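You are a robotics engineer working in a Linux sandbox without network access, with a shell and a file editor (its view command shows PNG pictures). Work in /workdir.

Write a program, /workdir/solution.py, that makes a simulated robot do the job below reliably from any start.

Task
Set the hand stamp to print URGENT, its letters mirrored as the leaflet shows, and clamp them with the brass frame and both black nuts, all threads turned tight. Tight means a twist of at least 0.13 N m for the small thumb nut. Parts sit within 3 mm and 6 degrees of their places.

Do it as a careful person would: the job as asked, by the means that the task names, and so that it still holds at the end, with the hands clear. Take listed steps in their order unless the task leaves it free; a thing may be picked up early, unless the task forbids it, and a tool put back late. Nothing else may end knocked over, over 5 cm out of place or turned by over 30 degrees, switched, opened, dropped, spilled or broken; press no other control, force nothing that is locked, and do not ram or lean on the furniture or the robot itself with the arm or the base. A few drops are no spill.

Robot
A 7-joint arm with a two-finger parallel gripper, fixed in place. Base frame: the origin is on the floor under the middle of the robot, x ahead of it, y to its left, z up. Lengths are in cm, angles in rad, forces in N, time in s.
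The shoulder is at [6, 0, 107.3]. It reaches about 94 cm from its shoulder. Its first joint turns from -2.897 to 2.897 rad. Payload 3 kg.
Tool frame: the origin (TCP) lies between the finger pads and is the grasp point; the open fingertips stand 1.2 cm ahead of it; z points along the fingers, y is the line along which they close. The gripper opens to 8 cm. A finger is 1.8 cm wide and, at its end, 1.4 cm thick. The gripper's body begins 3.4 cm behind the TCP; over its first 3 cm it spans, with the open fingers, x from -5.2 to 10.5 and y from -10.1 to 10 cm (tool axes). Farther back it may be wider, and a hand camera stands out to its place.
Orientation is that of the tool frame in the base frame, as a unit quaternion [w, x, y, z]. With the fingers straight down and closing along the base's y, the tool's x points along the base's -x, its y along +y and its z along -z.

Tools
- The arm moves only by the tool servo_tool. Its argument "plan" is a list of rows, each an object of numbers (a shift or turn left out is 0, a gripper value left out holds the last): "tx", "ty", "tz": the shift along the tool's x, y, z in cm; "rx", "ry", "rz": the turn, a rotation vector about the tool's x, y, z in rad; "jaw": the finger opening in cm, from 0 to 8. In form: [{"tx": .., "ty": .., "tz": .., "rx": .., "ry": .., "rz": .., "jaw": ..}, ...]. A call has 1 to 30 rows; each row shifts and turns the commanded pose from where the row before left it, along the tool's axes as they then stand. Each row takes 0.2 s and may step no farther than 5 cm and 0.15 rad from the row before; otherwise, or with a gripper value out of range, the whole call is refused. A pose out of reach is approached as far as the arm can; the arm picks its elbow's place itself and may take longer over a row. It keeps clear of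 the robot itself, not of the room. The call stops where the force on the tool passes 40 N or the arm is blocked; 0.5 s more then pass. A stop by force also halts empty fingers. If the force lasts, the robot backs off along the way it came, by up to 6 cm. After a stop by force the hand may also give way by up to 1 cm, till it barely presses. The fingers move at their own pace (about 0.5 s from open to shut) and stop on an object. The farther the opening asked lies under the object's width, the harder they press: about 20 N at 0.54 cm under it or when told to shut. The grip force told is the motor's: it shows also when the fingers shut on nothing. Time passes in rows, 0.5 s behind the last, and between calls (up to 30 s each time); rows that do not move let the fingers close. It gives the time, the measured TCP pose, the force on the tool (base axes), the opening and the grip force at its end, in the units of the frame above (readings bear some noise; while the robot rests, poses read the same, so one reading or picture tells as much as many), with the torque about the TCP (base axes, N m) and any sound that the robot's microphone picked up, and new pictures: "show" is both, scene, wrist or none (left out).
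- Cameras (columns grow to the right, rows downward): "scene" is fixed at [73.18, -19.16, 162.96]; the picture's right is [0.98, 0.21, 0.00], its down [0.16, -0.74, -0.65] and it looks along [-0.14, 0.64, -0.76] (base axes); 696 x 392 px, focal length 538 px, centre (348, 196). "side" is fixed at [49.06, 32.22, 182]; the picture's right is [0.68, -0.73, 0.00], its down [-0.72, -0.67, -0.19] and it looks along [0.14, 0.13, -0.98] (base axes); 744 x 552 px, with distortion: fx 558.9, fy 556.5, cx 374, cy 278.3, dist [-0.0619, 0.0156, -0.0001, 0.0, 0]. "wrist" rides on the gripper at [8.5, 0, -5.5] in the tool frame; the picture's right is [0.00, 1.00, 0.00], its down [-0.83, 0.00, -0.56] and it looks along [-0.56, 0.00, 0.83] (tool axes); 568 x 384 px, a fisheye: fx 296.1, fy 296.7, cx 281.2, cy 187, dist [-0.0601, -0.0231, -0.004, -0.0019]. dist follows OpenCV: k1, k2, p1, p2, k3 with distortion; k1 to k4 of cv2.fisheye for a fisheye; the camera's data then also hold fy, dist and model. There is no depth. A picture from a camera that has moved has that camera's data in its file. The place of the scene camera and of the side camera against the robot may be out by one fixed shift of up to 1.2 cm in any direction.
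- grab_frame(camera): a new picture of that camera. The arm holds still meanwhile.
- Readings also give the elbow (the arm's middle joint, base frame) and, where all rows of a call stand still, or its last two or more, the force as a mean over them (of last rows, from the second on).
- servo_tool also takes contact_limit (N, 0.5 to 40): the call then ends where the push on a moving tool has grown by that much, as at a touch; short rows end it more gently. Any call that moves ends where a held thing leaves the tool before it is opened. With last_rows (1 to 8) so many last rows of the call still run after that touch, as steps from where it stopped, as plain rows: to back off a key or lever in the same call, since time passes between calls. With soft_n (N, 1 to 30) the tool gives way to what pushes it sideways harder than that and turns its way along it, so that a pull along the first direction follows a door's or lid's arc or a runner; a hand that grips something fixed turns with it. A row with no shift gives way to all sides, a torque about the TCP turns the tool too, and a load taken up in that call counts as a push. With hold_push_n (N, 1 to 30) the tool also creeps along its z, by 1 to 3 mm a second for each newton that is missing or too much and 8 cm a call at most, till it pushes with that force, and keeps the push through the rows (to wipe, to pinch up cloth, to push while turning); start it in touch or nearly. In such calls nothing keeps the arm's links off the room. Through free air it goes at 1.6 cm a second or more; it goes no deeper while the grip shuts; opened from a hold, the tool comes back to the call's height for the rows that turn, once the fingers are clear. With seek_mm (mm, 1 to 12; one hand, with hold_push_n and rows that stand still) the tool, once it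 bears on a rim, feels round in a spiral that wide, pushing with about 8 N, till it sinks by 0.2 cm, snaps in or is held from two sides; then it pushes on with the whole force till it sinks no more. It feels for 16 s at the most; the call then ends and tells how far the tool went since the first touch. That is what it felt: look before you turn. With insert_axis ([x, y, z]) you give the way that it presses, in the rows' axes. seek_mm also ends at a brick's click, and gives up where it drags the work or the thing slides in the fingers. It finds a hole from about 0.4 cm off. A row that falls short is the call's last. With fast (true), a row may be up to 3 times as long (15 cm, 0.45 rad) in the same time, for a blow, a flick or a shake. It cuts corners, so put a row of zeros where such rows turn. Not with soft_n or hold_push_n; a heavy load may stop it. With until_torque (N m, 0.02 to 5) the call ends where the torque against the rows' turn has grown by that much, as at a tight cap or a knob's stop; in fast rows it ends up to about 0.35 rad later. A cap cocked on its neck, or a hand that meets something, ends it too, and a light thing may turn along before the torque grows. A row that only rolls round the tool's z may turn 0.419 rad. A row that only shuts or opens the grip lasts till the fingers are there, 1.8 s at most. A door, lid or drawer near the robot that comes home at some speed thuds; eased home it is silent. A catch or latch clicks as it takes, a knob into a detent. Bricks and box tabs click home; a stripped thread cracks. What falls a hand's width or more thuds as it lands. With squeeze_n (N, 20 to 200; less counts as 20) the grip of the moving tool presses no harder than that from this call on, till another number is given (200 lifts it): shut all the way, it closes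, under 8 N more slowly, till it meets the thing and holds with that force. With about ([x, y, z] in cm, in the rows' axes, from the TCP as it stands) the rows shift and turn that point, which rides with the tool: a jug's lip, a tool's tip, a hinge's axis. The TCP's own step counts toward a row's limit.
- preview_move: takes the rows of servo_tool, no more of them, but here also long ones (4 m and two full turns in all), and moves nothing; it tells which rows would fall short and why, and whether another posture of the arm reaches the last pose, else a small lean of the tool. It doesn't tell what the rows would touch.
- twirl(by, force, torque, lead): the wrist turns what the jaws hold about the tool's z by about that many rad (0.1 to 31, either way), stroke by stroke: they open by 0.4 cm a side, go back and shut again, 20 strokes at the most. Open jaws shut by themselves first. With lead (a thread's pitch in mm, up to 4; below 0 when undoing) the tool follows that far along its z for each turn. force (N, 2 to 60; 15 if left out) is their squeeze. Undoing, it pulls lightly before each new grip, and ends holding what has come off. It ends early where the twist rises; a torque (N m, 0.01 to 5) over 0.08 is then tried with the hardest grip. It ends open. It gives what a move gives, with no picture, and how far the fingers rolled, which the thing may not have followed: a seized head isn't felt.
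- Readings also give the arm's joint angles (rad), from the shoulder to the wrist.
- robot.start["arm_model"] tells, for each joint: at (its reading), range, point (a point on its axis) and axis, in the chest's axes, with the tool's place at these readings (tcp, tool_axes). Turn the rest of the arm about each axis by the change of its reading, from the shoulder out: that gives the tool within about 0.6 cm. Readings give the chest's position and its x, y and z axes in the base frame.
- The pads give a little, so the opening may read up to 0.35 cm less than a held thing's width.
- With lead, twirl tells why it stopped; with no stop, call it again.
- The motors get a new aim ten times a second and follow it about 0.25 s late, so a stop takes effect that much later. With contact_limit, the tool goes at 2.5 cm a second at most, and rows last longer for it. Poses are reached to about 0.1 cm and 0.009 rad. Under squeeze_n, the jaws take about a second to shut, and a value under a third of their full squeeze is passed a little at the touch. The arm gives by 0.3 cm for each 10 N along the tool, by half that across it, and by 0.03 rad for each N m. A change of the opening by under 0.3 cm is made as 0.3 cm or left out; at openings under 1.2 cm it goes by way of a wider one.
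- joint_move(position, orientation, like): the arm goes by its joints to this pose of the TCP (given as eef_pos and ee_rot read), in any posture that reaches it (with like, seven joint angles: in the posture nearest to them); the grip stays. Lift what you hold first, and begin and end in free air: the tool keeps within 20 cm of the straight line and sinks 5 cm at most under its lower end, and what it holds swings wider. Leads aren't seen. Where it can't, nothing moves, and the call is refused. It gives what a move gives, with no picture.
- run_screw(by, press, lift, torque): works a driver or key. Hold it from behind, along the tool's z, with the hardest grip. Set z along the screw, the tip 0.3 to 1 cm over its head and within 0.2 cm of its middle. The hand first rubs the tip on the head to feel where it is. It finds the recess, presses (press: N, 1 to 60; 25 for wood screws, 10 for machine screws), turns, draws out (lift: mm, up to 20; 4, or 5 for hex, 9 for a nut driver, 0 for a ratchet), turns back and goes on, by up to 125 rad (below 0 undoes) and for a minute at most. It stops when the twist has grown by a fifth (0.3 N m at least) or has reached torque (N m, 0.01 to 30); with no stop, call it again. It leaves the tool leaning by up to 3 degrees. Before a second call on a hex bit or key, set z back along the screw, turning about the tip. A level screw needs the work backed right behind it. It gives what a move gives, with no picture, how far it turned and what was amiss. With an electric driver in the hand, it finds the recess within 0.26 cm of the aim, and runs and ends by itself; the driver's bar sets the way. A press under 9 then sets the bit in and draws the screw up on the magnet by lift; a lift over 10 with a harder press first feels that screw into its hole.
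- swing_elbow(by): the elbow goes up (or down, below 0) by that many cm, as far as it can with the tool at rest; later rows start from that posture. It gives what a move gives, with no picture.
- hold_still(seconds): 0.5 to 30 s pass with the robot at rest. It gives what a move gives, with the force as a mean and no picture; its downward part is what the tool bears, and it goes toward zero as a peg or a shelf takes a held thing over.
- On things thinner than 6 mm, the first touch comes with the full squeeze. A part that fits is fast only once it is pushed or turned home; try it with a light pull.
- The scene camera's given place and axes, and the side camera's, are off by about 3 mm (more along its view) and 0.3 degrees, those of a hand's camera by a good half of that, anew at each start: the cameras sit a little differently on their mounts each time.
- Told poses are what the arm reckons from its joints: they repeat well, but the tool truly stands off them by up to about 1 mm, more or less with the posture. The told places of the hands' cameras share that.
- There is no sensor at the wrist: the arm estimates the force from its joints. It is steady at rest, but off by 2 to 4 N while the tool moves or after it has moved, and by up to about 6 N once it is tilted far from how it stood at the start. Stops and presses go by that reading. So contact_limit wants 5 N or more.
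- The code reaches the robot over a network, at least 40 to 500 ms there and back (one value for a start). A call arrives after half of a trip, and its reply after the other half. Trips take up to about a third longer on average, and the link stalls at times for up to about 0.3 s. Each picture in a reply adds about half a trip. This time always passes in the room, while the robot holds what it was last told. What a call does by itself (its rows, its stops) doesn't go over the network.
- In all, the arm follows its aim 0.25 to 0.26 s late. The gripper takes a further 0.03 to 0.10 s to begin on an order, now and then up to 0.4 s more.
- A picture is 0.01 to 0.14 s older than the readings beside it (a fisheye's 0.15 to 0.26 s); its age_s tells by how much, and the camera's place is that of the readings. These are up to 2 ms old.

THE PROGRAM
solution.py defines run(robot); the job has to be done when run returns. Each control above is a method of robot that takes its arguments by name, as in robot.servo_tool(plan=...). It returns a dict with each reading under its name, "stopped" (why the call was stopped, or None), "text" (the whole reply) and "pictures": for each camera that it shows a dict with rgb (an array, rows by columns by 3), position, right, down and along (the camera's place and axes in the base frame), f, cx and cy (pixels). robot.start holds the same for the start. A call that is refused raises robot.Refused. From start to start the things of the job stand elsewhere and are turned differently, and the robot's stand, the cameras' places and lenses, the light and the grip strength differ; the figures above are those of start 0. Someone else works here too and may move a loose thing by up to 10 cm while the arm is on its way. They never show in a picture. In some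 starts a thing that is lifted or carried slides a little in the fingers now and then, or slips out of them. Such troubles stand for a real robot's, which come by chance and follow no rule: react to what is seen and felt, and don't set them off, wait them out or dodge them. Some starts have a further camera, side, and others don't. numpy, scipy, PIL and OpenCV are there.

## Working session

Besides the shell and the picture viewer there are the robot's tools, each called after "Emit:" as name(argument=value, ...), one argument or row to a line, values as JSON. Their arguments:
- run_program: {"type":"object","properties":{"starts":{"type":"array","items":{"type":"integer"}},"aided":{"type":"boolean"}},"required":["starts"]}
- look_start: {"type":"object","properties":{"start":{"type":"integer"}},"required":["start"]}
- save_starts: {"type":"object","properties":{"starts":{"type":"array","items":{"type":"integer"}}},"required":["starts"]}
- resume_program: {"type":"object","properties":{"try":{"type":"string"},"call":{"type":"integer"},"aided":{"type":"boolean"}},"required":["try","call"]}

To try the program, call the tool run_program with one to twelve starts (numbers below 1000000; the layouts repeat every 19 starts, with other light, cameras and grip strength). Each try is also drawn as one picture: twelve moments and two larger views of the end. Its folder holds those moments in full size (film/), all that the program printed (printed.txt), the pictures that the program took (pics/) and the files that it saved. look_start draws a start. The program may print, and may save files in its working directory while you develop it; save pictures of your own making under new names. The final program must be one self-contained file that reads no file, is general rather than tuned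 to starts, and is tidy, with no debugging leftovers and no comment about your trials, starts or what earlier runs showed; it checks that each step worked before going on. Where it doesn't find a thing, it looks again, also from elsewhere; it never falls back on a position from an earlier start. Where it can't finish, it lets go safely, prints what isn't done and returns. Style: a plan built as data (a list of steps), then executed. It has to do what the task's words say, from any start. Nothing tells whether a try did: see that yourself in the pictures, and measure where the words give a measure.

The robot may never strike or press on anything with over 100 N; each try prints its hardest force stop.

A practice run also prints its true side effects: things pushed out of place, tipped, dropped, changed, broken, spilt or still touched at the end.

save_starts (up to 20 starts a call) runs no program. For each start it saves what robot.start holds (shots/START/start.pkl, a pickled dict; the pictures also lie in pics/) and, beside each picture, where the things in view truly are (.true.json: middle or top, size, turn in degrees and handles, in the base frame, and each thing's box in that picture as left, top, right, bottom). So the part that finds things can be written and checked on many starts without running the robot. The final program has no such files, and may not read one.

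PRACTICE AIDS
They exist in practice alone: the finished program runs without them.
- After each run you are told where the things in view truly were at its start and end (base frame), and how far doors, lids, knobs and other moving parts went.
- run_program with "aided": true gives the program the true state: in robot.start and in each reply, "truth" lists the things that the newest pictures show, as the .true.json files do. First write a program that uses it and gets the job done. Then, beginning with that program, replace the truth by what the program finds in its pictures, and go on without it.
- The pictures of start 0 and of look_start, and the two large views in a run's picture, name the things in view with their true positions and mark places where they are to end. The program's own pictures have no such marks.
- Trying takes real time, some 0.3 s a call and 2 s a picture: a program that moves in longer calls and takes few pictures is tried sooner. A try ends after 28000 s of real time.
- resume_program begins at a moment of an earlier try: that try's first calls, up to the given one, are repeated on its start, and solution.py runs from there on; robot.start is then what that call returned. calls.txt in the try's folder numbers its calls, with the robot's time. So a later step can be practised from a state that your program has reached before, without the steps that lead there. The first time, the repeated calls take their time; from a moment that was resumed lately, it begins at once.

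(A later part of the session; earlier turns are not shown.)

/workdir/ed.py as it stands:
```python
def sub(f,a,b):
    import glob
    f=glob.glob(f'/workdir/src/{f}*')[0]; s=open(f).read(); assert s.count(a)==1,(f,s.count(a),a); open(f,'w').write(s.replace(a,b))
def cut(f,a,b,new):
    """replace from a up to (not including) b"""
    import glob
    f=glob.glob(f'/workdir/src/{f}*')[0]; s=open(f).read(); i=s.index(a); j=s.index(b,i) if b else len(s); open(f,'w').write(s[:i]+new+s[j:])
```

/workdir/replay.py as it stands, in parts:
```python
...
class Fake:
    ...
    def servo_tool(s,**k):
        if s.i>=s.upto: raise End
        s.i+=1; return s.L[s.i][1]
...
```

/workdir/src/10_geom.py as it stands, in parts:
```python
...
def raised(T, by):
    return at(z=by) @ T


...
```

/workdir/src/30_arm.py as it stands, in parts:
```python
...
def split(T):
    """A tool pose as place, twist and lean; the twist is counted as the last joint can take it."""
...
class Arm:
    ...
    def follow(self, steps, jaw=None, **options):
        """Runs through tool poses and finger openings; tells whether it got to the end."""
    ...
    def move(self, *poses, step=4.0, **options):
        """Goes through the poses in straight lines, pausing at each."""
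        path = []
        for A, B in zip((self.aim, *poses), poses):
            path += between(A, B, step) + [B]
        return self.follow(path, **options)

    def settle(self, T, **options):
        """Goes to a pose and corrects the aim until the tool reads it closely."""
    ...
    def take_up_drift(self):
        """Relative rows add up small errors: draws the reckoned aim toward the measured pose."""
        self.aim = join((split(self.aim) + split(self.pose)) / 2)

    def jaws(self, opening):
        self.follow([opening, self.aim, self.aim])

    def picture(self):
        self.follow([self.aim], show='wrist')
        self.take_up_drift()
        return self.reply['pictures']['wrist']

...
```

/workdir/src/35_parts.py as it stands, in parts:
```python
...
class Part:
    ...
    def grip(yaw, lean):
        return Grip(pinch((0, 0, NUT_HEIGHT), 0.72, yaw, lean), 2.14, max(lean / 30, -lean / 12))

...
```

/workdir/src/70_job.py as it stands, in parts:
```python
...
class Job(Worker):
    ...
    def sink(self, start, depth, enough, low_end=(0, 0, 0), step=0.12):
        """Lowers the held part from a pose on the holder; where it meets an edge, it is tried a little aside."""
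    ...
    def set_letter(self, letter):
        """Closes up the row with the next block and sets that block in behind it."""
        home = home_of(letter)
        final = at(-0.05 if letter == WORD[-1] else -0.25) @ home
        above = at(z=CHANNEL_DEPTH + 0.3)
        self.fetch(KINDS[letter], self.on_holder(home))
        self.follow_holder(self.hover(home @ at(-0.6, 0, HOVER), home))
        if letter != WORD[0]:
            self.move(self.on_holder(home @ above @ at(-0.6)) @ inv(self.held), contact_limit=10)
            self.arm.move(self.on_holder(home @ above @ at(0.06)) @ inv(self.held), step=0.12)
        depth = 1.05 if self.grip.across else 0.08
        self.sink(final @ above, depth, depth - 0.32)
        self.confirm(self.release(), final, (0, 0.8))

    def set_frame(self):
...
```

Emit:
resume_program(
  try="077_start245",
  call=119,
  aided=true,
)

```text
start 245: the program ran to its end; ended at 189 s after 3 calls; force stops 0; side effects: none; picture: runs/078_start245/film.png
truly, at the start (base frame, cm): letter u block middle [53.2, 57.1, 75.2], turned -2.0 degrees; letter r block middle [57.1, 54.3, 75.2], turned -46.0 degrees; letter g block middle [59.9, 34.5, 75.2], turned 89.0 degrees; letter e block middle [75.6, 36.6, 75.2], turned 51.0 degrees; letter n block middle [67.3, 25.3, 75.2], turned -36.0 degrees; letter t block middle [53.9, 38.4, 75.2], turned -32.0 degrees; brass frame middle [73.0, 28.5, 75.6], turned -41.0 degrees; small thumb nut middle [66.4, 45.4, 74.5], turned 90.0 degrees; small thumb nut middle [72.1, 19.9, 74.5], turned -157.0 degrees
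truly, at the end (base frame, cm): letter u block middle [79.6, 47.1, 82.6], turned -45.0 degrees; letter r block middle [78.3, 48.3, 82.6], turned -45.0 degrees; letter g block middle [77.0, 49.5, 82.6], turned -45.0 degrees; letter e block middle [75.7, 51.0, 82.6], turned -45.0 degrees; letter n block middle [67.3, 25.3, 75.2], turned -36.0 degrees; letter t block middle [53.9, 38.4, 75.2], turned -32.0 degrees; brass frame middle [73.0, 28.5, 75.6], turned -41.0 degrees; small thumb nut middle [66.4, 45.4, 74.5], turned 90.0 degrees; small thumb nut middle [72.1, 19.9, 74.5], turned -157.0 degrees; stamp holder middle [76.4, 50.2, 79.5], turned -45.0 degrees; stamp leaflet middle [88.7, 59.9, 87.3], turned -50.0 degrees; letter c block middle [60.9, 46.6, 75.2], turned -49.0 degrees; frame rest middle [73.0, 28.5, 74.7], turned -41.0 degrees; letter f block middle [51.5, 45.4, 75.2], turned -39.0 degrees; sender label middle [99.3, 27.5, 80.5], turned 45.0 degrees; red tape gun middle [44.2, 70.2, 76.9], turned 55.0 degrees
truly, parts that move: white carton right wall turns from 90 (shut) to 0 (open) degrees: 2 at the start, 2 to 2 on the way, 2 at the end; white carton right bottom flap turns from 90 (shut) to 0 (open) degrees: -0 at the start, -0 to -0 on the way, -0 at the end
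before 186.9 [75.62, 50.89, 85.55] 1.4 [('letter g block', [77.0, 49.5, 82.6], -45.0, 0), ('letter e block', [75.7, 51.0, 83.7], -45.0, 0)]
open 188.1 [75.62, 50.89, 85.55] 2.3 [('letter g block', [77.0, 49.5, 82.6], -45.0, 0), ('letter e block', [75.7, 51.0, 82.6], -45.0, 0)]
later 189.1 [75.62, 50.89, 85.55] 2.3 [('letter g block', [77.0, 49.5, 82.6], -45.0, 0), ('letter e block', [75.7, 51.0, 82.6], -45.0, 0)]
```

```bash
cd /workdir && cat > solution.py <<'EOF'
def show(tag, r):
    print(tag, r['time_s'], r['eef_pos'], r['finger_gap'], [(t['name'], t['centre'], t['yaw'], t.get('tilt')) for t in r.get('truth', []) if 'letter' in t['name'] and t['centre'][2] > 80 and t['name'].split()[1] in 'eg'])
def run(robot):
    show('now', robot.servo_tool(plan=[{}], show='wrist'))
    show('later', robot.servo_tool(plan=[{}, {}], show='wrist'))
EOF
```

```text
(no output)
```

Emit:
resume_program(
  try="077_start245",
  call=120,
  aided=true,
)

```text
start 245: the program ran to its end; ended at 189 s after 2 calls; force stops 0; side effects: stamp e is still touched; picture: runs/079_start245/film.png
truly, at the start (base frame, cm): letter u block middle [53.2, 57.1, 75.2], turned -2.0 degrees; letter r block middle [57.1, 54.3, 75.2], turned -46.0 degrees; letter g block middle [59.9, 34.5, 75.2], turned 89.0 degrees; letter e block middle [75.6, 36.6, 75.2], turned 51.0 degrees; letter n block middle [67.3, 25.3, 75.2], turned -36.0 degrees; letter t block middle [53.9, 38.4, 75.2], turned -32.0 degrees; brass frame middle [73.0, 28.5, 75.6], turned -41.0 degrees; small thumb nut middle [66.4, 45.4, 74.5], turned 90.0 degrees; small thumb nut middle [72.1, 19.9, 74.5], turned -157.0 degrees
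truly, at the end (base frame, cm): letter u block middle [79.6, 47.1, 82.6], turned -45.0 degrees; letter r block middle [78.3, 48.3, 82.6], turned -45.0 degrees; letter g block middle [77.0, 49.5, 82.6], turned -45.0 degrees; letter e block middle [75.1, 51.5, 82.8], turned -44.0 degrees; letter n block middle [67.3, 25.3, 75.2], turned -36.0 degrees; letter t block middle [53.9, 38.4, 75.2], turned -32.0 degrees; brass frame middle [73.0, 28.5, 75.6], turned -41.0 degrees; small thumb nut middle [66.4, 45.4, 74.5], turned 90.0 degrees; small thumb nut middle [72.1, 19.9, 74.5], turned -157.0 degrees; stamp holder middle [76.4, 50.2, 79.5], turned -45.0 degrees; stamp leaflet middle [88.7, 59.9, 87.3], turned -50.0 degrees; letter c block middle [60.9, 46.6, 75.2], turned -49.0 degrees; frame rest middle [73.0, 28.5, 74.7], turned -41.0 degrees; letter f block middle [51.5, 45.4, 75.2], turned -39.0 degrees; sender label middle [99.3, 27.5, 80.5], turned 45.0 degrees; red tape gun middle [44.2, 70.2, 76.9], turned 55.0 degrees
now 188.1 [75.61, 50.9, 85.54] 2.3 [('letter g block', [77.0, 49.5, 82.6], -45.0, 0), ('letter e block', [75.1, 51.5, 82.8], -44.0, 35)]
later 189.0 [75.61, 50.9, 85.54] 2.3 [('letter g block', [77.0, 49.5, 82.6], -45.0, 0), ('letter e block', [75.1, 51.5, 82.8], -44.0, 35)]
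```

```bash
cd /workdir && cat > /tmp/exp.py <<'EOF'

def run(robot):
    arm = Arm(robot); rng = np.random.default_rng(SEED)
    H = at(76.4, 50.2, 82.2, -45 * DEG)
    T0 = at(*(-SHIFT * H[:3, 0])) @ arm.aim
    arm.move(T0, step=0.5)
    for k in range(N):
        T = at(*(H[:3, :2] @ (rng.normal(size=2) * 0.03))) @ T0
        arm.settle(T)
        arm.follow([*OPEN, T, T, T, raised(T, 0.5), raised(T, 1.0), raised(T, 1.0), 2.6, raised(T, 0.3), raised(T, -0.4), raised(T, -1.03), raised(T, -1.03), 0, raised(T, -1.03), raised(T, -1.03)])
        if not 1.3 < arm.gap < 1.55:
            break
        arm.move(T, step=0.5); arm.take_up_drift()
    r = robot.servo_tool(plan=[{}], show='wrist')
    print('cycles', k, arm.gap, arm.reply['stopped'], [(t['name'], t['centre'], t['yaw'], t.get('tilt')) for t in r.get('truth', []) if 'letter e' in t['name']])
EOF
(cat src/[0-9]*.py; echo "SEED, SHIFT, N, OPEN = 1, 2.2, 120, [2.3]"; cat /tmp/exp.py) > solution.py; python3 -c "import solution"
```

```text
(no output)
```

Emit:
resume_program(
  try="077_start245",
  call=119,
  aided=true,
)

```text
start 245: the program ran to its end; ended at 268 s after 52 calls; force stops 0; side effects: none; picture: runs/080_start245/film.png
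truly, at the start (base frame, cm): letter u block middle [53.2, 57.1, 75.2], turned -2.0 degrees; letter r block middle [57.1, 54.3, 75.2], turned -46.0 degrees; letter g block middle [59.9, 34.5, 75.2], turned 89.0 degrees; letter e block middle [75.6, 36.6, 75.2], turned 51.0 degrees; letter n block middle [67.3, 25.3, 75.2], turned -36.0 degrees; letter t block middle [53.9, 38.4, 75.2], turned -32.0 degrees; brass frame middle [73.0, 28.5, 75.6], turned -41.0 degrees; small thumb nut middle [66.4, 45.4, 74.5], turned 90.0 degrees; small thumb nut middle [72.1, 19.9, 74.5], turned -157.0 degrees
truly, at the end (base frame, cm): letter u block middle [79.6, 47.1, 82.6], turned -45.0 degrees; letter r block middle [78.3, 48.3, 82.6], turned -45.0 degrees; letter g block middle [77.0, 49.5, 82.6], turned -45.0 degrees; letter e block middle [74.2, 52.3, 82.1], turned 141.0 degrees; letter n block middle [67.3, 25.3, 75.2], turned -36.0 degrees; letter t block middle [53.9, 38.4, 75.2], turned -32.0 degrees; brass frame middle [73.0, 28.5, 75.6], turned -41.0 degrees; small thumb nut middle [66.4, 45.4, 74.5], turned 90.0 degrees; small thumb nut middle [72.1, 19.9, 74.5], turned -157.0 degrees; stamp holder middle [76.4, 50.2, 79.5], turned -45.0 degrees; stamp leaflet middle [88.7, 59.9, 87.3], turned -50.0 degrees; letter c block middle [60.9, 46.6, 75.2], turned -49.0 degrees; letter f block middle [51.5, 45.4, 75.2], turned -39.0 degrees; frame rest middle [73.0, 28.5, 74.7], turned -41.0 degrees; red tape gun middle [44.2, 70.2, 76.9], turned 55.0 degrees; sender label middle [99.3, 27.5, 80.5], turned 45.0 degrees
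cycles 8 0.0 None [('letter e block', [74.2, 52.3, 82.1], 141.0, 90)]
```

```bash
cd /workdir && cat > /tmp/exp.py <<'EOF'

def run(robot):
    arm = Arm(robot); rng = np.random.default_rng(SEED)
    H = at(76.4, 50.2, 82.2, -45 * DEG)
    T0 = at(*(-SHIFT * H[:3, 0])) @ arm.aim
    arm.move(T0, step=0.5)
    def E():
        arm.picture()
        return [(put(inv(H), t['centre']).round(1).tolist(), t['yaw'], t.get('tilt')) for t in arm.reply.get('truth', []) if 'letter e' in t['name']]
    for k in range(N):
        T = at(*(H[:3, :2] @ (rng.normal(size=2) * 0.03))) @ T0
        arm.settle(T)
        a = E() if k % EVERY == 0 else ''
        arm.follow([*OPEN, T, T])
        if a: print(k, a, E())
        arm.follow([2.6, raised(T, -0.4), raised(T, -1.03), raised(T, -1.03), 0, raised(T, -1.03), raised(T, -1.03)])
        if not 1.3 < arm.gap < 1.55:
            break
        arm.move(T, step=0.5); arm.take_up_drift()
    print('cycles', k, arm.gap, arm.reply['stopped'], E())
EOF
(cat src/[0-9]*.py; echo "SEED, SHIFT, N, OPEN, EVERY = 2, 2.2, 25, [2.3], 1"; cat /tmp/exp.py) > solution.py; python3 -c "import solution"
```

```text
(no output)
```

Emit:
resume_program(
  try="077_start245",
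  call=119,
  aided=true,
)

```text
start 245: the program ran to its end; ended at 285 s after 83 calls; force stops 0; side effects: stamp e is still touched; picture: runs/081_start245/film.png
truly, at the start (base frame, cm): letter u block middle [53.2, 57.1, 75.2], turned -2.0 degrees; letter r block middle [57.1, 54.3, 75.2], turned -46.0 degrees; letter g block middle [59.9, 34.5, 75.2], turned 89.0 degrees; letter e block middle [75.6, 36.6, 75.2], turned 51.0 degrees; letter n block middle [67.3, 25.3, 75.2], turned -36.0 degrees; letter t block middle [53.9, 38.4, 75.2], turned -32.0 degrees; brass frame middle [73.0, 28.5, 75.6], turned -41.0 degrees; small thumb nut middle [66.4, 45.4, 74.5], turned 90.0 degrees; small thumb nut middle [72.1, 19.9, 74.5], turned -157.0 degrees
truly, at the end (base frame, cm): letter u block middle [79.6, 47.2, 82.6], turned -45.0 degrees; letter r block middle [78.3, 48.4, 82.6], turned -45.0 degrees; letter g block middle [77.0, 49.6, 82.6], turned -45.0 degrees; letter e block middle [74.1, 52.6, 82.6], turned -44.0 degrees; letter n block middle [67.3, 25.3, 75.2], turned -36.0 degrees; letter t block middle [53.9, 38.4, 75.2], turned -32.0 degrees; brass frame middle [73.0, 28.5, 75.6], turned -41.0 degrees; small thumb nut middle [66.4, 45.4, 74.5], turned 90.0 degrees; small thumb nut middle [72.1, 19.9, 74.5], turned -157.0 degrees; stamp holder middle [76.4, 50.3, 79.5], turned -45.0 degrees; stamp leaflet middle [88.7, 59.9, 87.3], turned -50.0 degrees; letter c block middle [60.9, 46.6, 75.2], turned -49.0 degrees; letter f block middle [51.5, 45.4, 75.2], turned -39.0 degrees; frame rest middle [73.0, 28.5, 74.7], turned -41.0 degrees; sender label middle [99.3, 27.5, 80.5], turned 45.0 degrees; red tape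 gun middle [44.2, 70.2, 76.9], turned 55.0 degrees
0 [([-3.3, -0.0, 1.5], -45.0, 0)] [([-3.3, -0.0, 0.4], -45.0, 0)]
1 [([-3.3, -0.1, 1.5], -45.0, 1)] [([-3.4, 0.0, 0.4], -46.0, 0)]
2 [([-3.2, 0.2, 1.6], -45.0, 0)] [([-3.2, 0.1, 0.4], -45.0, 0)]
3 [([-3.4, 0.0, 1.4], -45.0, 0)] [([-3.4, 0.0, 0.4], -44.0, 0)]
4 [([-3.3, -0.1, 1.5], -44.0, 0)] [([-3.4, 0.0, 0.4], -45.0, 0)]
5 [([-3.2, 0.1, 1.5], -45.0, 0)] [([-3.2, 0.1, 0.4], -45.0, 0)]
6 [([-3.3, -0.0, 1.5], -45.0, 0)] [([-3.3, -0.0, 0.4], -45.0, 0)]
7 [([-3.3, -0.0, 1.4], -44.0, 0)] [([-3.3, -0.0, 0.4], -44.0, 0)]
8 [([-3.3, -0.1, 1.4], -44.0, 1)] [([-3.4, 0.0, 0.4], -44.0, 0)]
9 [([-3.2, 0.1, 1.4], -45.0, 3)] [([-2.4, 0.0, 0.6], -44.0, 35)]
cycles 9 0.0 None [([-3.3, 0.1, 0.4], -44.0, 0)]
```

```bash
cd /workdir && cat > /tmp/exp.py <<'EOF'

def run(robot):
    arm = Arm(robot); rng = np.random.default_rng(SEED)
    H = at(76.4, 50.2, 82.2, -45 * DEG)
    T0 = at(*(-SHIFT * H[:3, 0])) @ arm.aim
    arm.move(T0, step=0.5)
    def E():
        arm.picture()
        return [(put(inv(H), t['centre']).round(1).tolist(), t['yaw'], t.get('tilt')) for t in arm.reply.get('truth', []) if 'letter e' in t['name']]
    for k in range(N):
        T = at(*(H[:3, :2] @ (rng.normal(size=2) * 0.05))) @ T0
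        arm.settle(T)
        a = E()
        arm.follow([*OPEN, T, T])
        b = E()
        if not b or b[0][2] or b[0][0][2] > 0.5: print(k, a, b)
        L = at(*(T0[:3, 3] - T[:3, 3])) @ T
        arm.follow([2.6, raised(L, -0.4), raised(L, -1.03), raised(L, -1.03), 0, raised(L, -1.03), raised(L, -1.03)])
        if not 1.3 < arm.gap < 1.55:
            break
        arm.move(T, step=0.5); arm.take_up_drift()
    print('cycles', k, arm.gap, arm.reply['stopped'], E())
EOF
(cat src/[0-9]*.py; echo "SEED, SHIFT, N, OPEN, EVERY = 2, 2.2, 70, [1.8], 1"; cat /tmp/exp.py) > solution.py; python3 -c "import solution"
```

```text
(no output)
```

Emit:
resume_program(
  try="077_start245",
  call=119,
  aided=true,
)

```text
start 245: the program ran to its end; ended at 881 s after 576 calls; force stops 0; side effects: stamp e is still touched; picture: runs/082_start245/film.png
truly, at the start (base frame, cm): letter u block middle [53.2, 57.1, 75.2], turned -2.0 degrees; letter r block middle [57.1, 54.3, 75.2], turned -46.0 degrees; letter g block middle [59.9, 34.5, 75.2], turned 89.0 degrees; letter e block middle [75.6, 36.6, 75.2], turned 51.0 degrees; letter n block middle [67.3, 25.3, 75.2], turned -36.0 degrees; letter t block middle [53.9, 38.4, 75.2], turned -32.0 degrees; brass frame middle [73.0, 28.5, 75.6], turned -41.0 degrees; small thumb nut middle [66.4, 45.4, 74.5], turned 90.0 degrees; small thumb nut middle [72.1, 19.9, 74.5], turned -157.0 degrees
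truly, at the end (base frame, cm): letter u block middle [79.5, 47.0, 82.6], turned -45.0 degrees; letter r block middle [78.3, 48.3, 82.6], turned -45.0 degrees; letter g block middle [77.0, 49.5, 82.6], turned -45.0 degrees; letter e block middle [74.0, 52.5, 83.6], turned -45.0 degrees; letter n block middle [67.3, 25.3, 75.2], turned -36.0 degrees; letter t block middle [53.9, 38.4, 75.2], turned -32.0 degrees; brass frame middle [73.0, 28.5, 75.6], turned -41.0 degrees; small thumb nut middle [66.4, 45.4, 74.5], turned 90.0 degrees; small thumb nut middle [72.1, 19.9, 74.5], turned -157.0 degrees; stamp holder middle [76.4, 50.1, 79.5], turned -45.0 degrees; stamp leaflet middle [88.7, 59.9, 87.3], turned -50.0 degrees; letter c block middle [60.9, 46.6, 75.2], turned -49.0 degrees; letter f block middle [51.5, 45.4, 75.2], turned -39.0 degrees; frame rest middle [73.0, 28.5, 74.7], turned -41.0 degrees; sender label middle [99.3, 27.5, 80.5], turned 45.0 degrees; red tape gun middle [44.2, 70.2, 76.9], turned 55.0 degrees
cycles 69 1.4 None [([-3.3, -0.1, 1.4], -45.0, 1)]
```

```bash
cd /workdir && cat > /tmp/x.py <<'EOF'
from ed import *
sub('70', """        self.sink(final @ above, depth, depth - 0.32)
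""", """        self.sink(final @ above, depth, depth - 0.32)
        self.arm.jaws(self.grip.width + 0.3)    # barely open, the pads keep a dropping block from tipping
""")
EOF
python3 -c "exec(open('/tmp/x.py').read())"; cp -r src src_bak10; cat src/[0-9]*.py > solution.py; python3 -c "import solution"; awk 'length>120' solution.py | wc -l; python3 -m pyflakes solution.py 2>&1 | head; cat src/10_geom.py src/20_view.py src/25_calib.py
```

```text
0
python3.13: No module named pyflakes
"""Sets the hand stamp to URGENT and clamps the letters with the brass frame and both thumb nuts.

Everything is found with the hand's camera, by fitting models of the parts to the edges in its pictures.
The steps are listed in PLAN, at the end of the file. Lengths are in cm, and poses are 4 x 4 matrices.
"""
import contextlib
import copy
import functools
import itertools
from dataclasses import dataclass

import cv2
import numpy as np
from scipy import ndimage
from scipy.spatial.transform import Rotation

DEG = np.pi / 180


class Trouble(Exception):
    """A step did not work out."""


# ---------------------------------------------------------------- poses

def pose(shift=(0, 0, 0), turn=(0, 0, 0)):
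    """A 4 x 4 pose from a shift and a rotation vector."""
    T = np.eye(4)
    T[:3, :3] = cv2.Rodrigues(np.array(turn, float))[0]
    T[:3, 3] = shift
    return T


def at(x=0.0, y=0.0, z=0.0, yaw=0.0):
    return pose((x, y, z), (0, 0, yaw))


def raised(T, by):
    return at(z=by) @ T


def inv(T):
    return np.linalg.inv(T)


def put(T, points):
    return np.asarray(points, float) @ T[:3, :3].T + T[:3, 3]


def turn_of(T):
    return Rotation.from_matrix(T[:3, :3]).as_rotvec()


def yaw_of(T):
    return np.arctan2(T[1, 0], T[0, 0])


def tilt_of(T):
    return np.arccos(np.clip(T[2, 2], -1, 1))


def apart(A, B):
    return np.linalg.norm(A[:3, 3] - B[:3, 3])


def level(T, z):
    """The pose set upright at height z."""
    return at(T[0, 3], T[1, 3], z, yaw_of(T))


def wrap(angle):
    return (angle + np.pi) % (2 * np.pi) - np.pi


class Box:
    """A box, given by its spans along the axes of a pose."""

    def __init__(self, xs, ys, zs, T=np.eye(4)):
        spans = np.array([xs, ys, zs], float)
        self.half = np.abs(spans[:, 1] - spans[:, 0]) / 2
        self.T = T @ pose(spans.mean(1))

    def moved(self, T):
        return Box(*np.outer(self.half, (-1, 1)), T @ self.T)

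    def grown(self, by):
        return Box(*np.outer(self.half + by, (-1, 1)), self.T)

    def local(self, points):
        return (points - self.T[:3, 3]) @ self.T[:3, :3]

    def distance(self, points):
        out = np.abs(self.local(points)) - self.half
        return np.linalg.norm(np.maximum(out, 0), axis=-1) + np.minimum(out.max(-1), 0)

    def skin(self, step):
        """Points all over the box."""
        axes = [np.linspace(-h, h, int(np.ceil(2 * h / step)) + 1) for h in self.half]
        grid = np.stack(np.meshgrid(*axes), -1).reshape(-1, 3)
        return put(self.T, grid[(np.abs(grid) > self.half - 1e-6).any(1)])

    def hides(self, eye, points):
        """Which points the box hides from the eye."""
        a = self.local(eye)
        d = self.local(points) - a + 1e-9
        t0, t1 = (-self.half - a) / d, (self.half - a) / d
        enter, leave = np.minimum(t0, t1).max(-1), np.maximum(t0, t1).min(-1)
        return (enter < leave) & (leave > 0) & (enter < 0.995)


# ---------------------------------------------------------------- the hand

TIP = 1.2
DOWN = pose(turn=(0, np.pi, 0))
MOUNT = pose((8.5, 0, -5.5), (0, -0.5976, 0)) @ at(yaw=np.pi / 2)
HAND = [Box((-2.6, 2.6), (-10.1, 10.1), (-11, -3.4)), Box((-5.3, -2.6), (-1.7, 1.7), (-9, -3.9))]
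STALK = [Box((2.6, 10.6), (-1.8, 1.8), (-11, -3.9)), Box((-6, 6), (-9, 9), (-24, -11))]


def fingers(gap):
    """The two fingers as boxes in the tool frame."""
    boxes = []
    for side in (-1, 1):
        y = side * (gap / 2 + np.array([0, 1.4, 0.7, 2.1, 2.7]))
        boxes += [Box((-0.9, 0.9), y[[0, 1]], (-0.75, TIP)),
                  Box((-1.0, 1.0), y[[2, 3]], (-1.6, -0.75)),
                  Box((-1.05, 1.05), y[[2, 4]], (-3.4, -1.6))]
    return boxes


# ---------------------------------------------------------------- pictures

TONES = {
    'grey': lambda r, g, b: (r + g + b) / 3,
    'blue': lambda r, g, b: b,
    'red': lambda r, g, b: 200 * (r - g) / (r + g + 10),
    'brass': lambda r, g, b: 400 * (g - 0.6 * r - 0.4 * b) / (r + g + 10),
    'pale': lambda r, g, b: 200 * (3 * g - 2.2 * r - 0.8 * b) / (r + g + 10),
    'wood': lambda r, g, b: 200 * (r - b) / (r + b + 40),
    'warm': lambda r, g, b: 2 * r - b,
}


class View:
    """A picture of the hand's fisheye camera, with what hides the scene from it."""

    def __init__(self, picture, eye, blockers=()):
        self.rgb = picture['rgb'].astype(np.float32)
        self.focal = np.array([picture['f'], picture['fy']])
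        self.centre = np.array([picture['cx'], picture['cy']])
        self.lens = np.r_[picture['dist'][::-1], 1]
        self.eye = eye
        self.place = eye[:3, 3]
        self.blockers = list(blockers)
        self.tones = {}

    def behind(self, boxes):
        """The same picture with more things in the way."""
        view = copy.copy(self)
        view.blockers = self.blockers + list(boxes)
        return view

    def tone(self, name):
        if name not in self.tones:
            self.tones[name] = TONES[name](*np.moveaxis(self.rgb, 2, 0))
        return self.tones[name]

    def over_table(self, name):
        """A tone, counted from the level that it has on the table's wood."""
        wood = self.tone('wood')[::4, ::4]
        low, high = np.percentile(wood, (65, 85))
        return self.tone(name) - np.median(self.tone(name)[::4, ::4][(wood >= low) & (wood <= high)])

    def project(self, points):
        q = (points - self.place) @ self.eye[:3, :3]
        r = np.hypot(q[..., 0], q[..., 1]) + 1e-9
        angle = np.minimum(np.arctan2(r, q[..., 2]), 1.3)
        return self.centre + self.focal * q[..., :2] * (angle * np.polyval(self.lens, angle ** 2) / r)[..., None]

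    def on_plane(self, pixels, z):
        """Where the pixels' rays meet the level plane at height z."""
        q = (np.asarray(pixels, float) - self.centre) / self.focal
        r = np.linalg.norm(q, axis=-1, keepdims=True) + 1e-9
        angle = r
        for _ in range(8):
            angle = r / np.polyval(self.lens, np.minimum(angle, 1.3) ** 2)
        rays = np.concatenate([q / r * np.sin(angle), np.cos(angle)], -1) @ self.eye[:3, :3].T
        return self.place + rays * (z - self.place[2]) / np.minimum(rays[..., 2:], -0.05)

    def sees(self, points, margin=4):
        uv = self.project(points)
        seen = (uv > margin).all(-1) & (uv < np.array(self.rgb.shape[1::-1]) - margin).all(-1)
        seen &= np.linalg.norm(uv - self.centre, axis=-1) < 280 - margin
        for box in self.blockers:
            seen &= ~box.hides(self.place, points)
        return seen

    def sample(self, tone, uv):
        return ndimage.map_coordinates(self.tone(tone), [uv[..., 1], uv[..., 0]], order=1, mode='nearest')


def grid(T, half_x, half_y, step):
    """Points on the xy plane of a pose; rows run along its y."""
    x, y = (np.arange(-round(h / step), round(h / step) + 1) * step for h in (half_x, half_y))
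    x, y = np.meshgrid(x, y)
    return put(T, np.stack([x, y, 0 * x], -1))


class Outline:
    """Edges of a flat face that stands out in one tone, anticlockwise round it.

    With a wall, the face is the top of a prism that shows in the same tone all over."""

    def __init__(self, loops, z, tone, sign=1, wall=0.0, step=0.25, trim=0.15):
        self.loops = [np.array(loop, float) for loop in loops]
        self.z, self.tone, self.sign, self.wall = z, tone, sign, wall
        points, along = [], []
        for loop in self.loops:
            for a, b in zip(loop, np.roll(loop, -1, 0)):
                length = np.linalg.norm(b - a)
                count = int(max(length - 2 * trim, 0) / step) + 1
                for s in length / 2 + (np.arange(count) - (count - 1) / 2) * step:
                    points.append([*(a + (b - a) * s / length), z])
                    along.append([*(b - a) / length, 0])
        self.points, self.along = np.array(points), np.array(along)
        self.out = np.cross(self.along, [0, 0, 1])
        self.mask = np.zeros((400, 400), np.uint8)
        cv2.fillPoly(self.mask, [np.int32(np.round(loop * 100 + 200)) for loop in self.loops], 1)

    def covers(self, points, eye):
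        """Whether the prism is seen from the eye (own frame) in line with these points."""
        covered = np.zeros(points.shape[:-1], bool)
        for z in np.linspace(self.z - self.wall, self.z, 4):
            q = eye[:2] + (points - eye)[..., :2] * (z - eye[2]) / (points[..., 2:] - eye[2])
            q = np.clip(np.round(q * 100 + 200), 0, 399).astype(int)
            covered |= self.mask[q[..., 1], q[..., 0]] > 0
        return covered

    def visible(self, eye):
        """The points of the silhouette, seen from the eye (own frame), and which of them count."""
        points = self.points.copy()
        if not self.wall:
            return points, np.full(len(points), eye[2] > self.z)
        points[((eye - points) * self.out).sum(1) > 0, 2] -= self.wall
        clear = ~self.covers(points + 0.03 * self.out, eye) & ~self.covers(points + 0.1 * self.out, eye)
        return points, clear & (eye[2] > self.z)


def rectangle(x, y):
    return [(-x, -y), (x, -y), (x, y), (-x, y)]


def circle(radius, x=0.0, count=16):
    """The polygon whose sides touch the circle."""
    a = np.arange(count) * 2 * np.pi / count
    return np.c_[np.cos(a), np.sin(a)] * radius / np.cos(np.pi / count) + (x, 0)


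def find_edges(view, tone, sign, points, along, out, reach):
    """For each model point, the steepest fall of the tone across its edge, within reach pixels."""
    uv = view.project(points)
    tangent = view.project(points + 0.01 * along) - uv
    normal = tangent[:, ::-1] * [1, -1] / (np.linalg.norm(tangent, axis=1, keepdims=True) + 1e-12)
    normal *= np.sign(((view.project(points + 0.01 * out) - uv) * normal).sum(1, keepdims=True))
    s = np.arange(-reach - 2, reach + 2.01, 0.25)
    slope = 4 * ndimage.gaussian_filter1d(view.sample(tone, uv[:, None] + s[:, None] * normal[:, None]), 3, order=1)
    slope = -sign * slope if sign else np.abs(slope)
    k = np.argmax((slope * (1 - 0.4 * (s / reach) ** 2))[:, 8:-8], 1) + 8
    i = np.arange(len(k))
    for _ in range(2):
        k = np.clip(k + np.argmax([slope[i, k - 1], slope[i, k] + 1e-6, slope[i, k + 1]], 0) - 1, 7, len(s) - 8)
    a, b, c = slope[i, k - 1], slope[i, k], slope[i, k + 1]
    offset = s[k] + 0.25 * np.clip((a - c) / (2 * (a - 2 * b + c) - 1e-9), -1, 1)
    return uv + offset[:, None] * normal, normal, np.where((b >= a) & (b >= c), b, 0)


def solve(residuals, spread, start=None, rounds=4):
    """Robust least squares on pixel residuals, with each unknown held near 0 by its spread."""
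    spread = np.asarray(spread, float)
    free = np.flatnonzero(spread)
    x = np.zeros(len(spread)) if start is None else start.copy()
    r = residuals(x)
    J = np.array([(residuals(x + 1e-4 * np.eye(len(x))[k]) - r) / 1e-4 for k in free]).T
    for _ in range(rounds):
        weight = 1 / (1 + (r / max(0.3, 1.5 * np.median(np.abs(r)))) ** 2)
        prior = 1 / spread[free] ** 2
        step = np.linalg.solve((J.T * weight) @ J + np.diag(prior), -(J.T * weight) @ r - prior * x[free])
        x[free] += step
        r = r + J @ step
    return x, r


FLAT = (1, 1, 0, 0, 0, 0.3)
FREE = (1, 1, 0.5, 0.2, 0.2, 0.3)


def fit(outlines, guess, views, spread=FLAT, reaches=(5, 3, 2, 2), floor=4):
    """Moves a model from its guessed pose onto the edges in the views.

    The spread tells how far each of its own six axes may give. Returns the pose and the share of
    the visible edge points that agree with it."""
    x, share = np.zeros(7), 0.0
    T = guess
    for reach in reaches:
        found, expected = [], 0
        for view, line in itertools.product(views, outlines):
            points, ok = line.visible(put(inv(T), view.place))
            ok = ok & view.sees(put(T, points))
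            if not ok.any():
                continue
            expected += ok.sum()
            uv, normal, strength = find_edges(view, line.tone, line.sign, put(T, points[ok]),
                                              line.along[ok] @ T[:3, :3].T, line.out[ok] @ T[:3, :3].T, reach)
            good = strength > floor
            found.append((view, points[ok][good], uv[good], normal[good]))
        if sum(len(f[1]) for f in found) < 10:
            return T, 0.0

        def residuals(x):
            moved = guess @ pose(x[:3], x[3:6])
            return np.concatenate([((v.project(put(moved, p)) - uv) * n).sum(1) for v, p, uv, n in found]) + x[6]

        x, r = solve(residuals, (*spread, 0.3), x)
        T = guess @ pose(x[:3], x[3:6])
        share = (np.abs(r) < 0.8).sum() / expected
    return T, share


def find_mount(picture):
    """The hand camera's pose in the tool frame, from the borders of the wide open finger pads."""
    points, along, out = [], [], []
    for side, s in itertools.product((-1, 1), np.linspace(-0.6, 0.6, 12)):
        points += [(0.95, side * (4.885 - 0.017 * s), 0.3 + s), (s, side * 4.74, -0.645)]
        along += [(0, 0, 1), (1, 0, 0)]
        out += [(0, side, 0)] * 2
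    points, along, out = (np.array(a, float) for a in (points, along, out))

    def view(x):
        return View(picture, pose(x[:3]) @ MOUNT @ pose(turn=x[3:]))

    x = np.zeros(6)
    for reach in (14, 8, 3, 2):
        uv, normal, strength = find_edges(view(x), 'grey', -1, points, along, out, reach)
        good = strength > 4
        if good.sum() < 30:
            return None
        x, r = solve(lambda x: ((view(x).project(points) - uv) * normal).sum(1)[good], [1] * 3 + [0.003] * 3, x)
    return view(x).eye if np.percentile(np.abs(r), 80) < 0.7 else None
```

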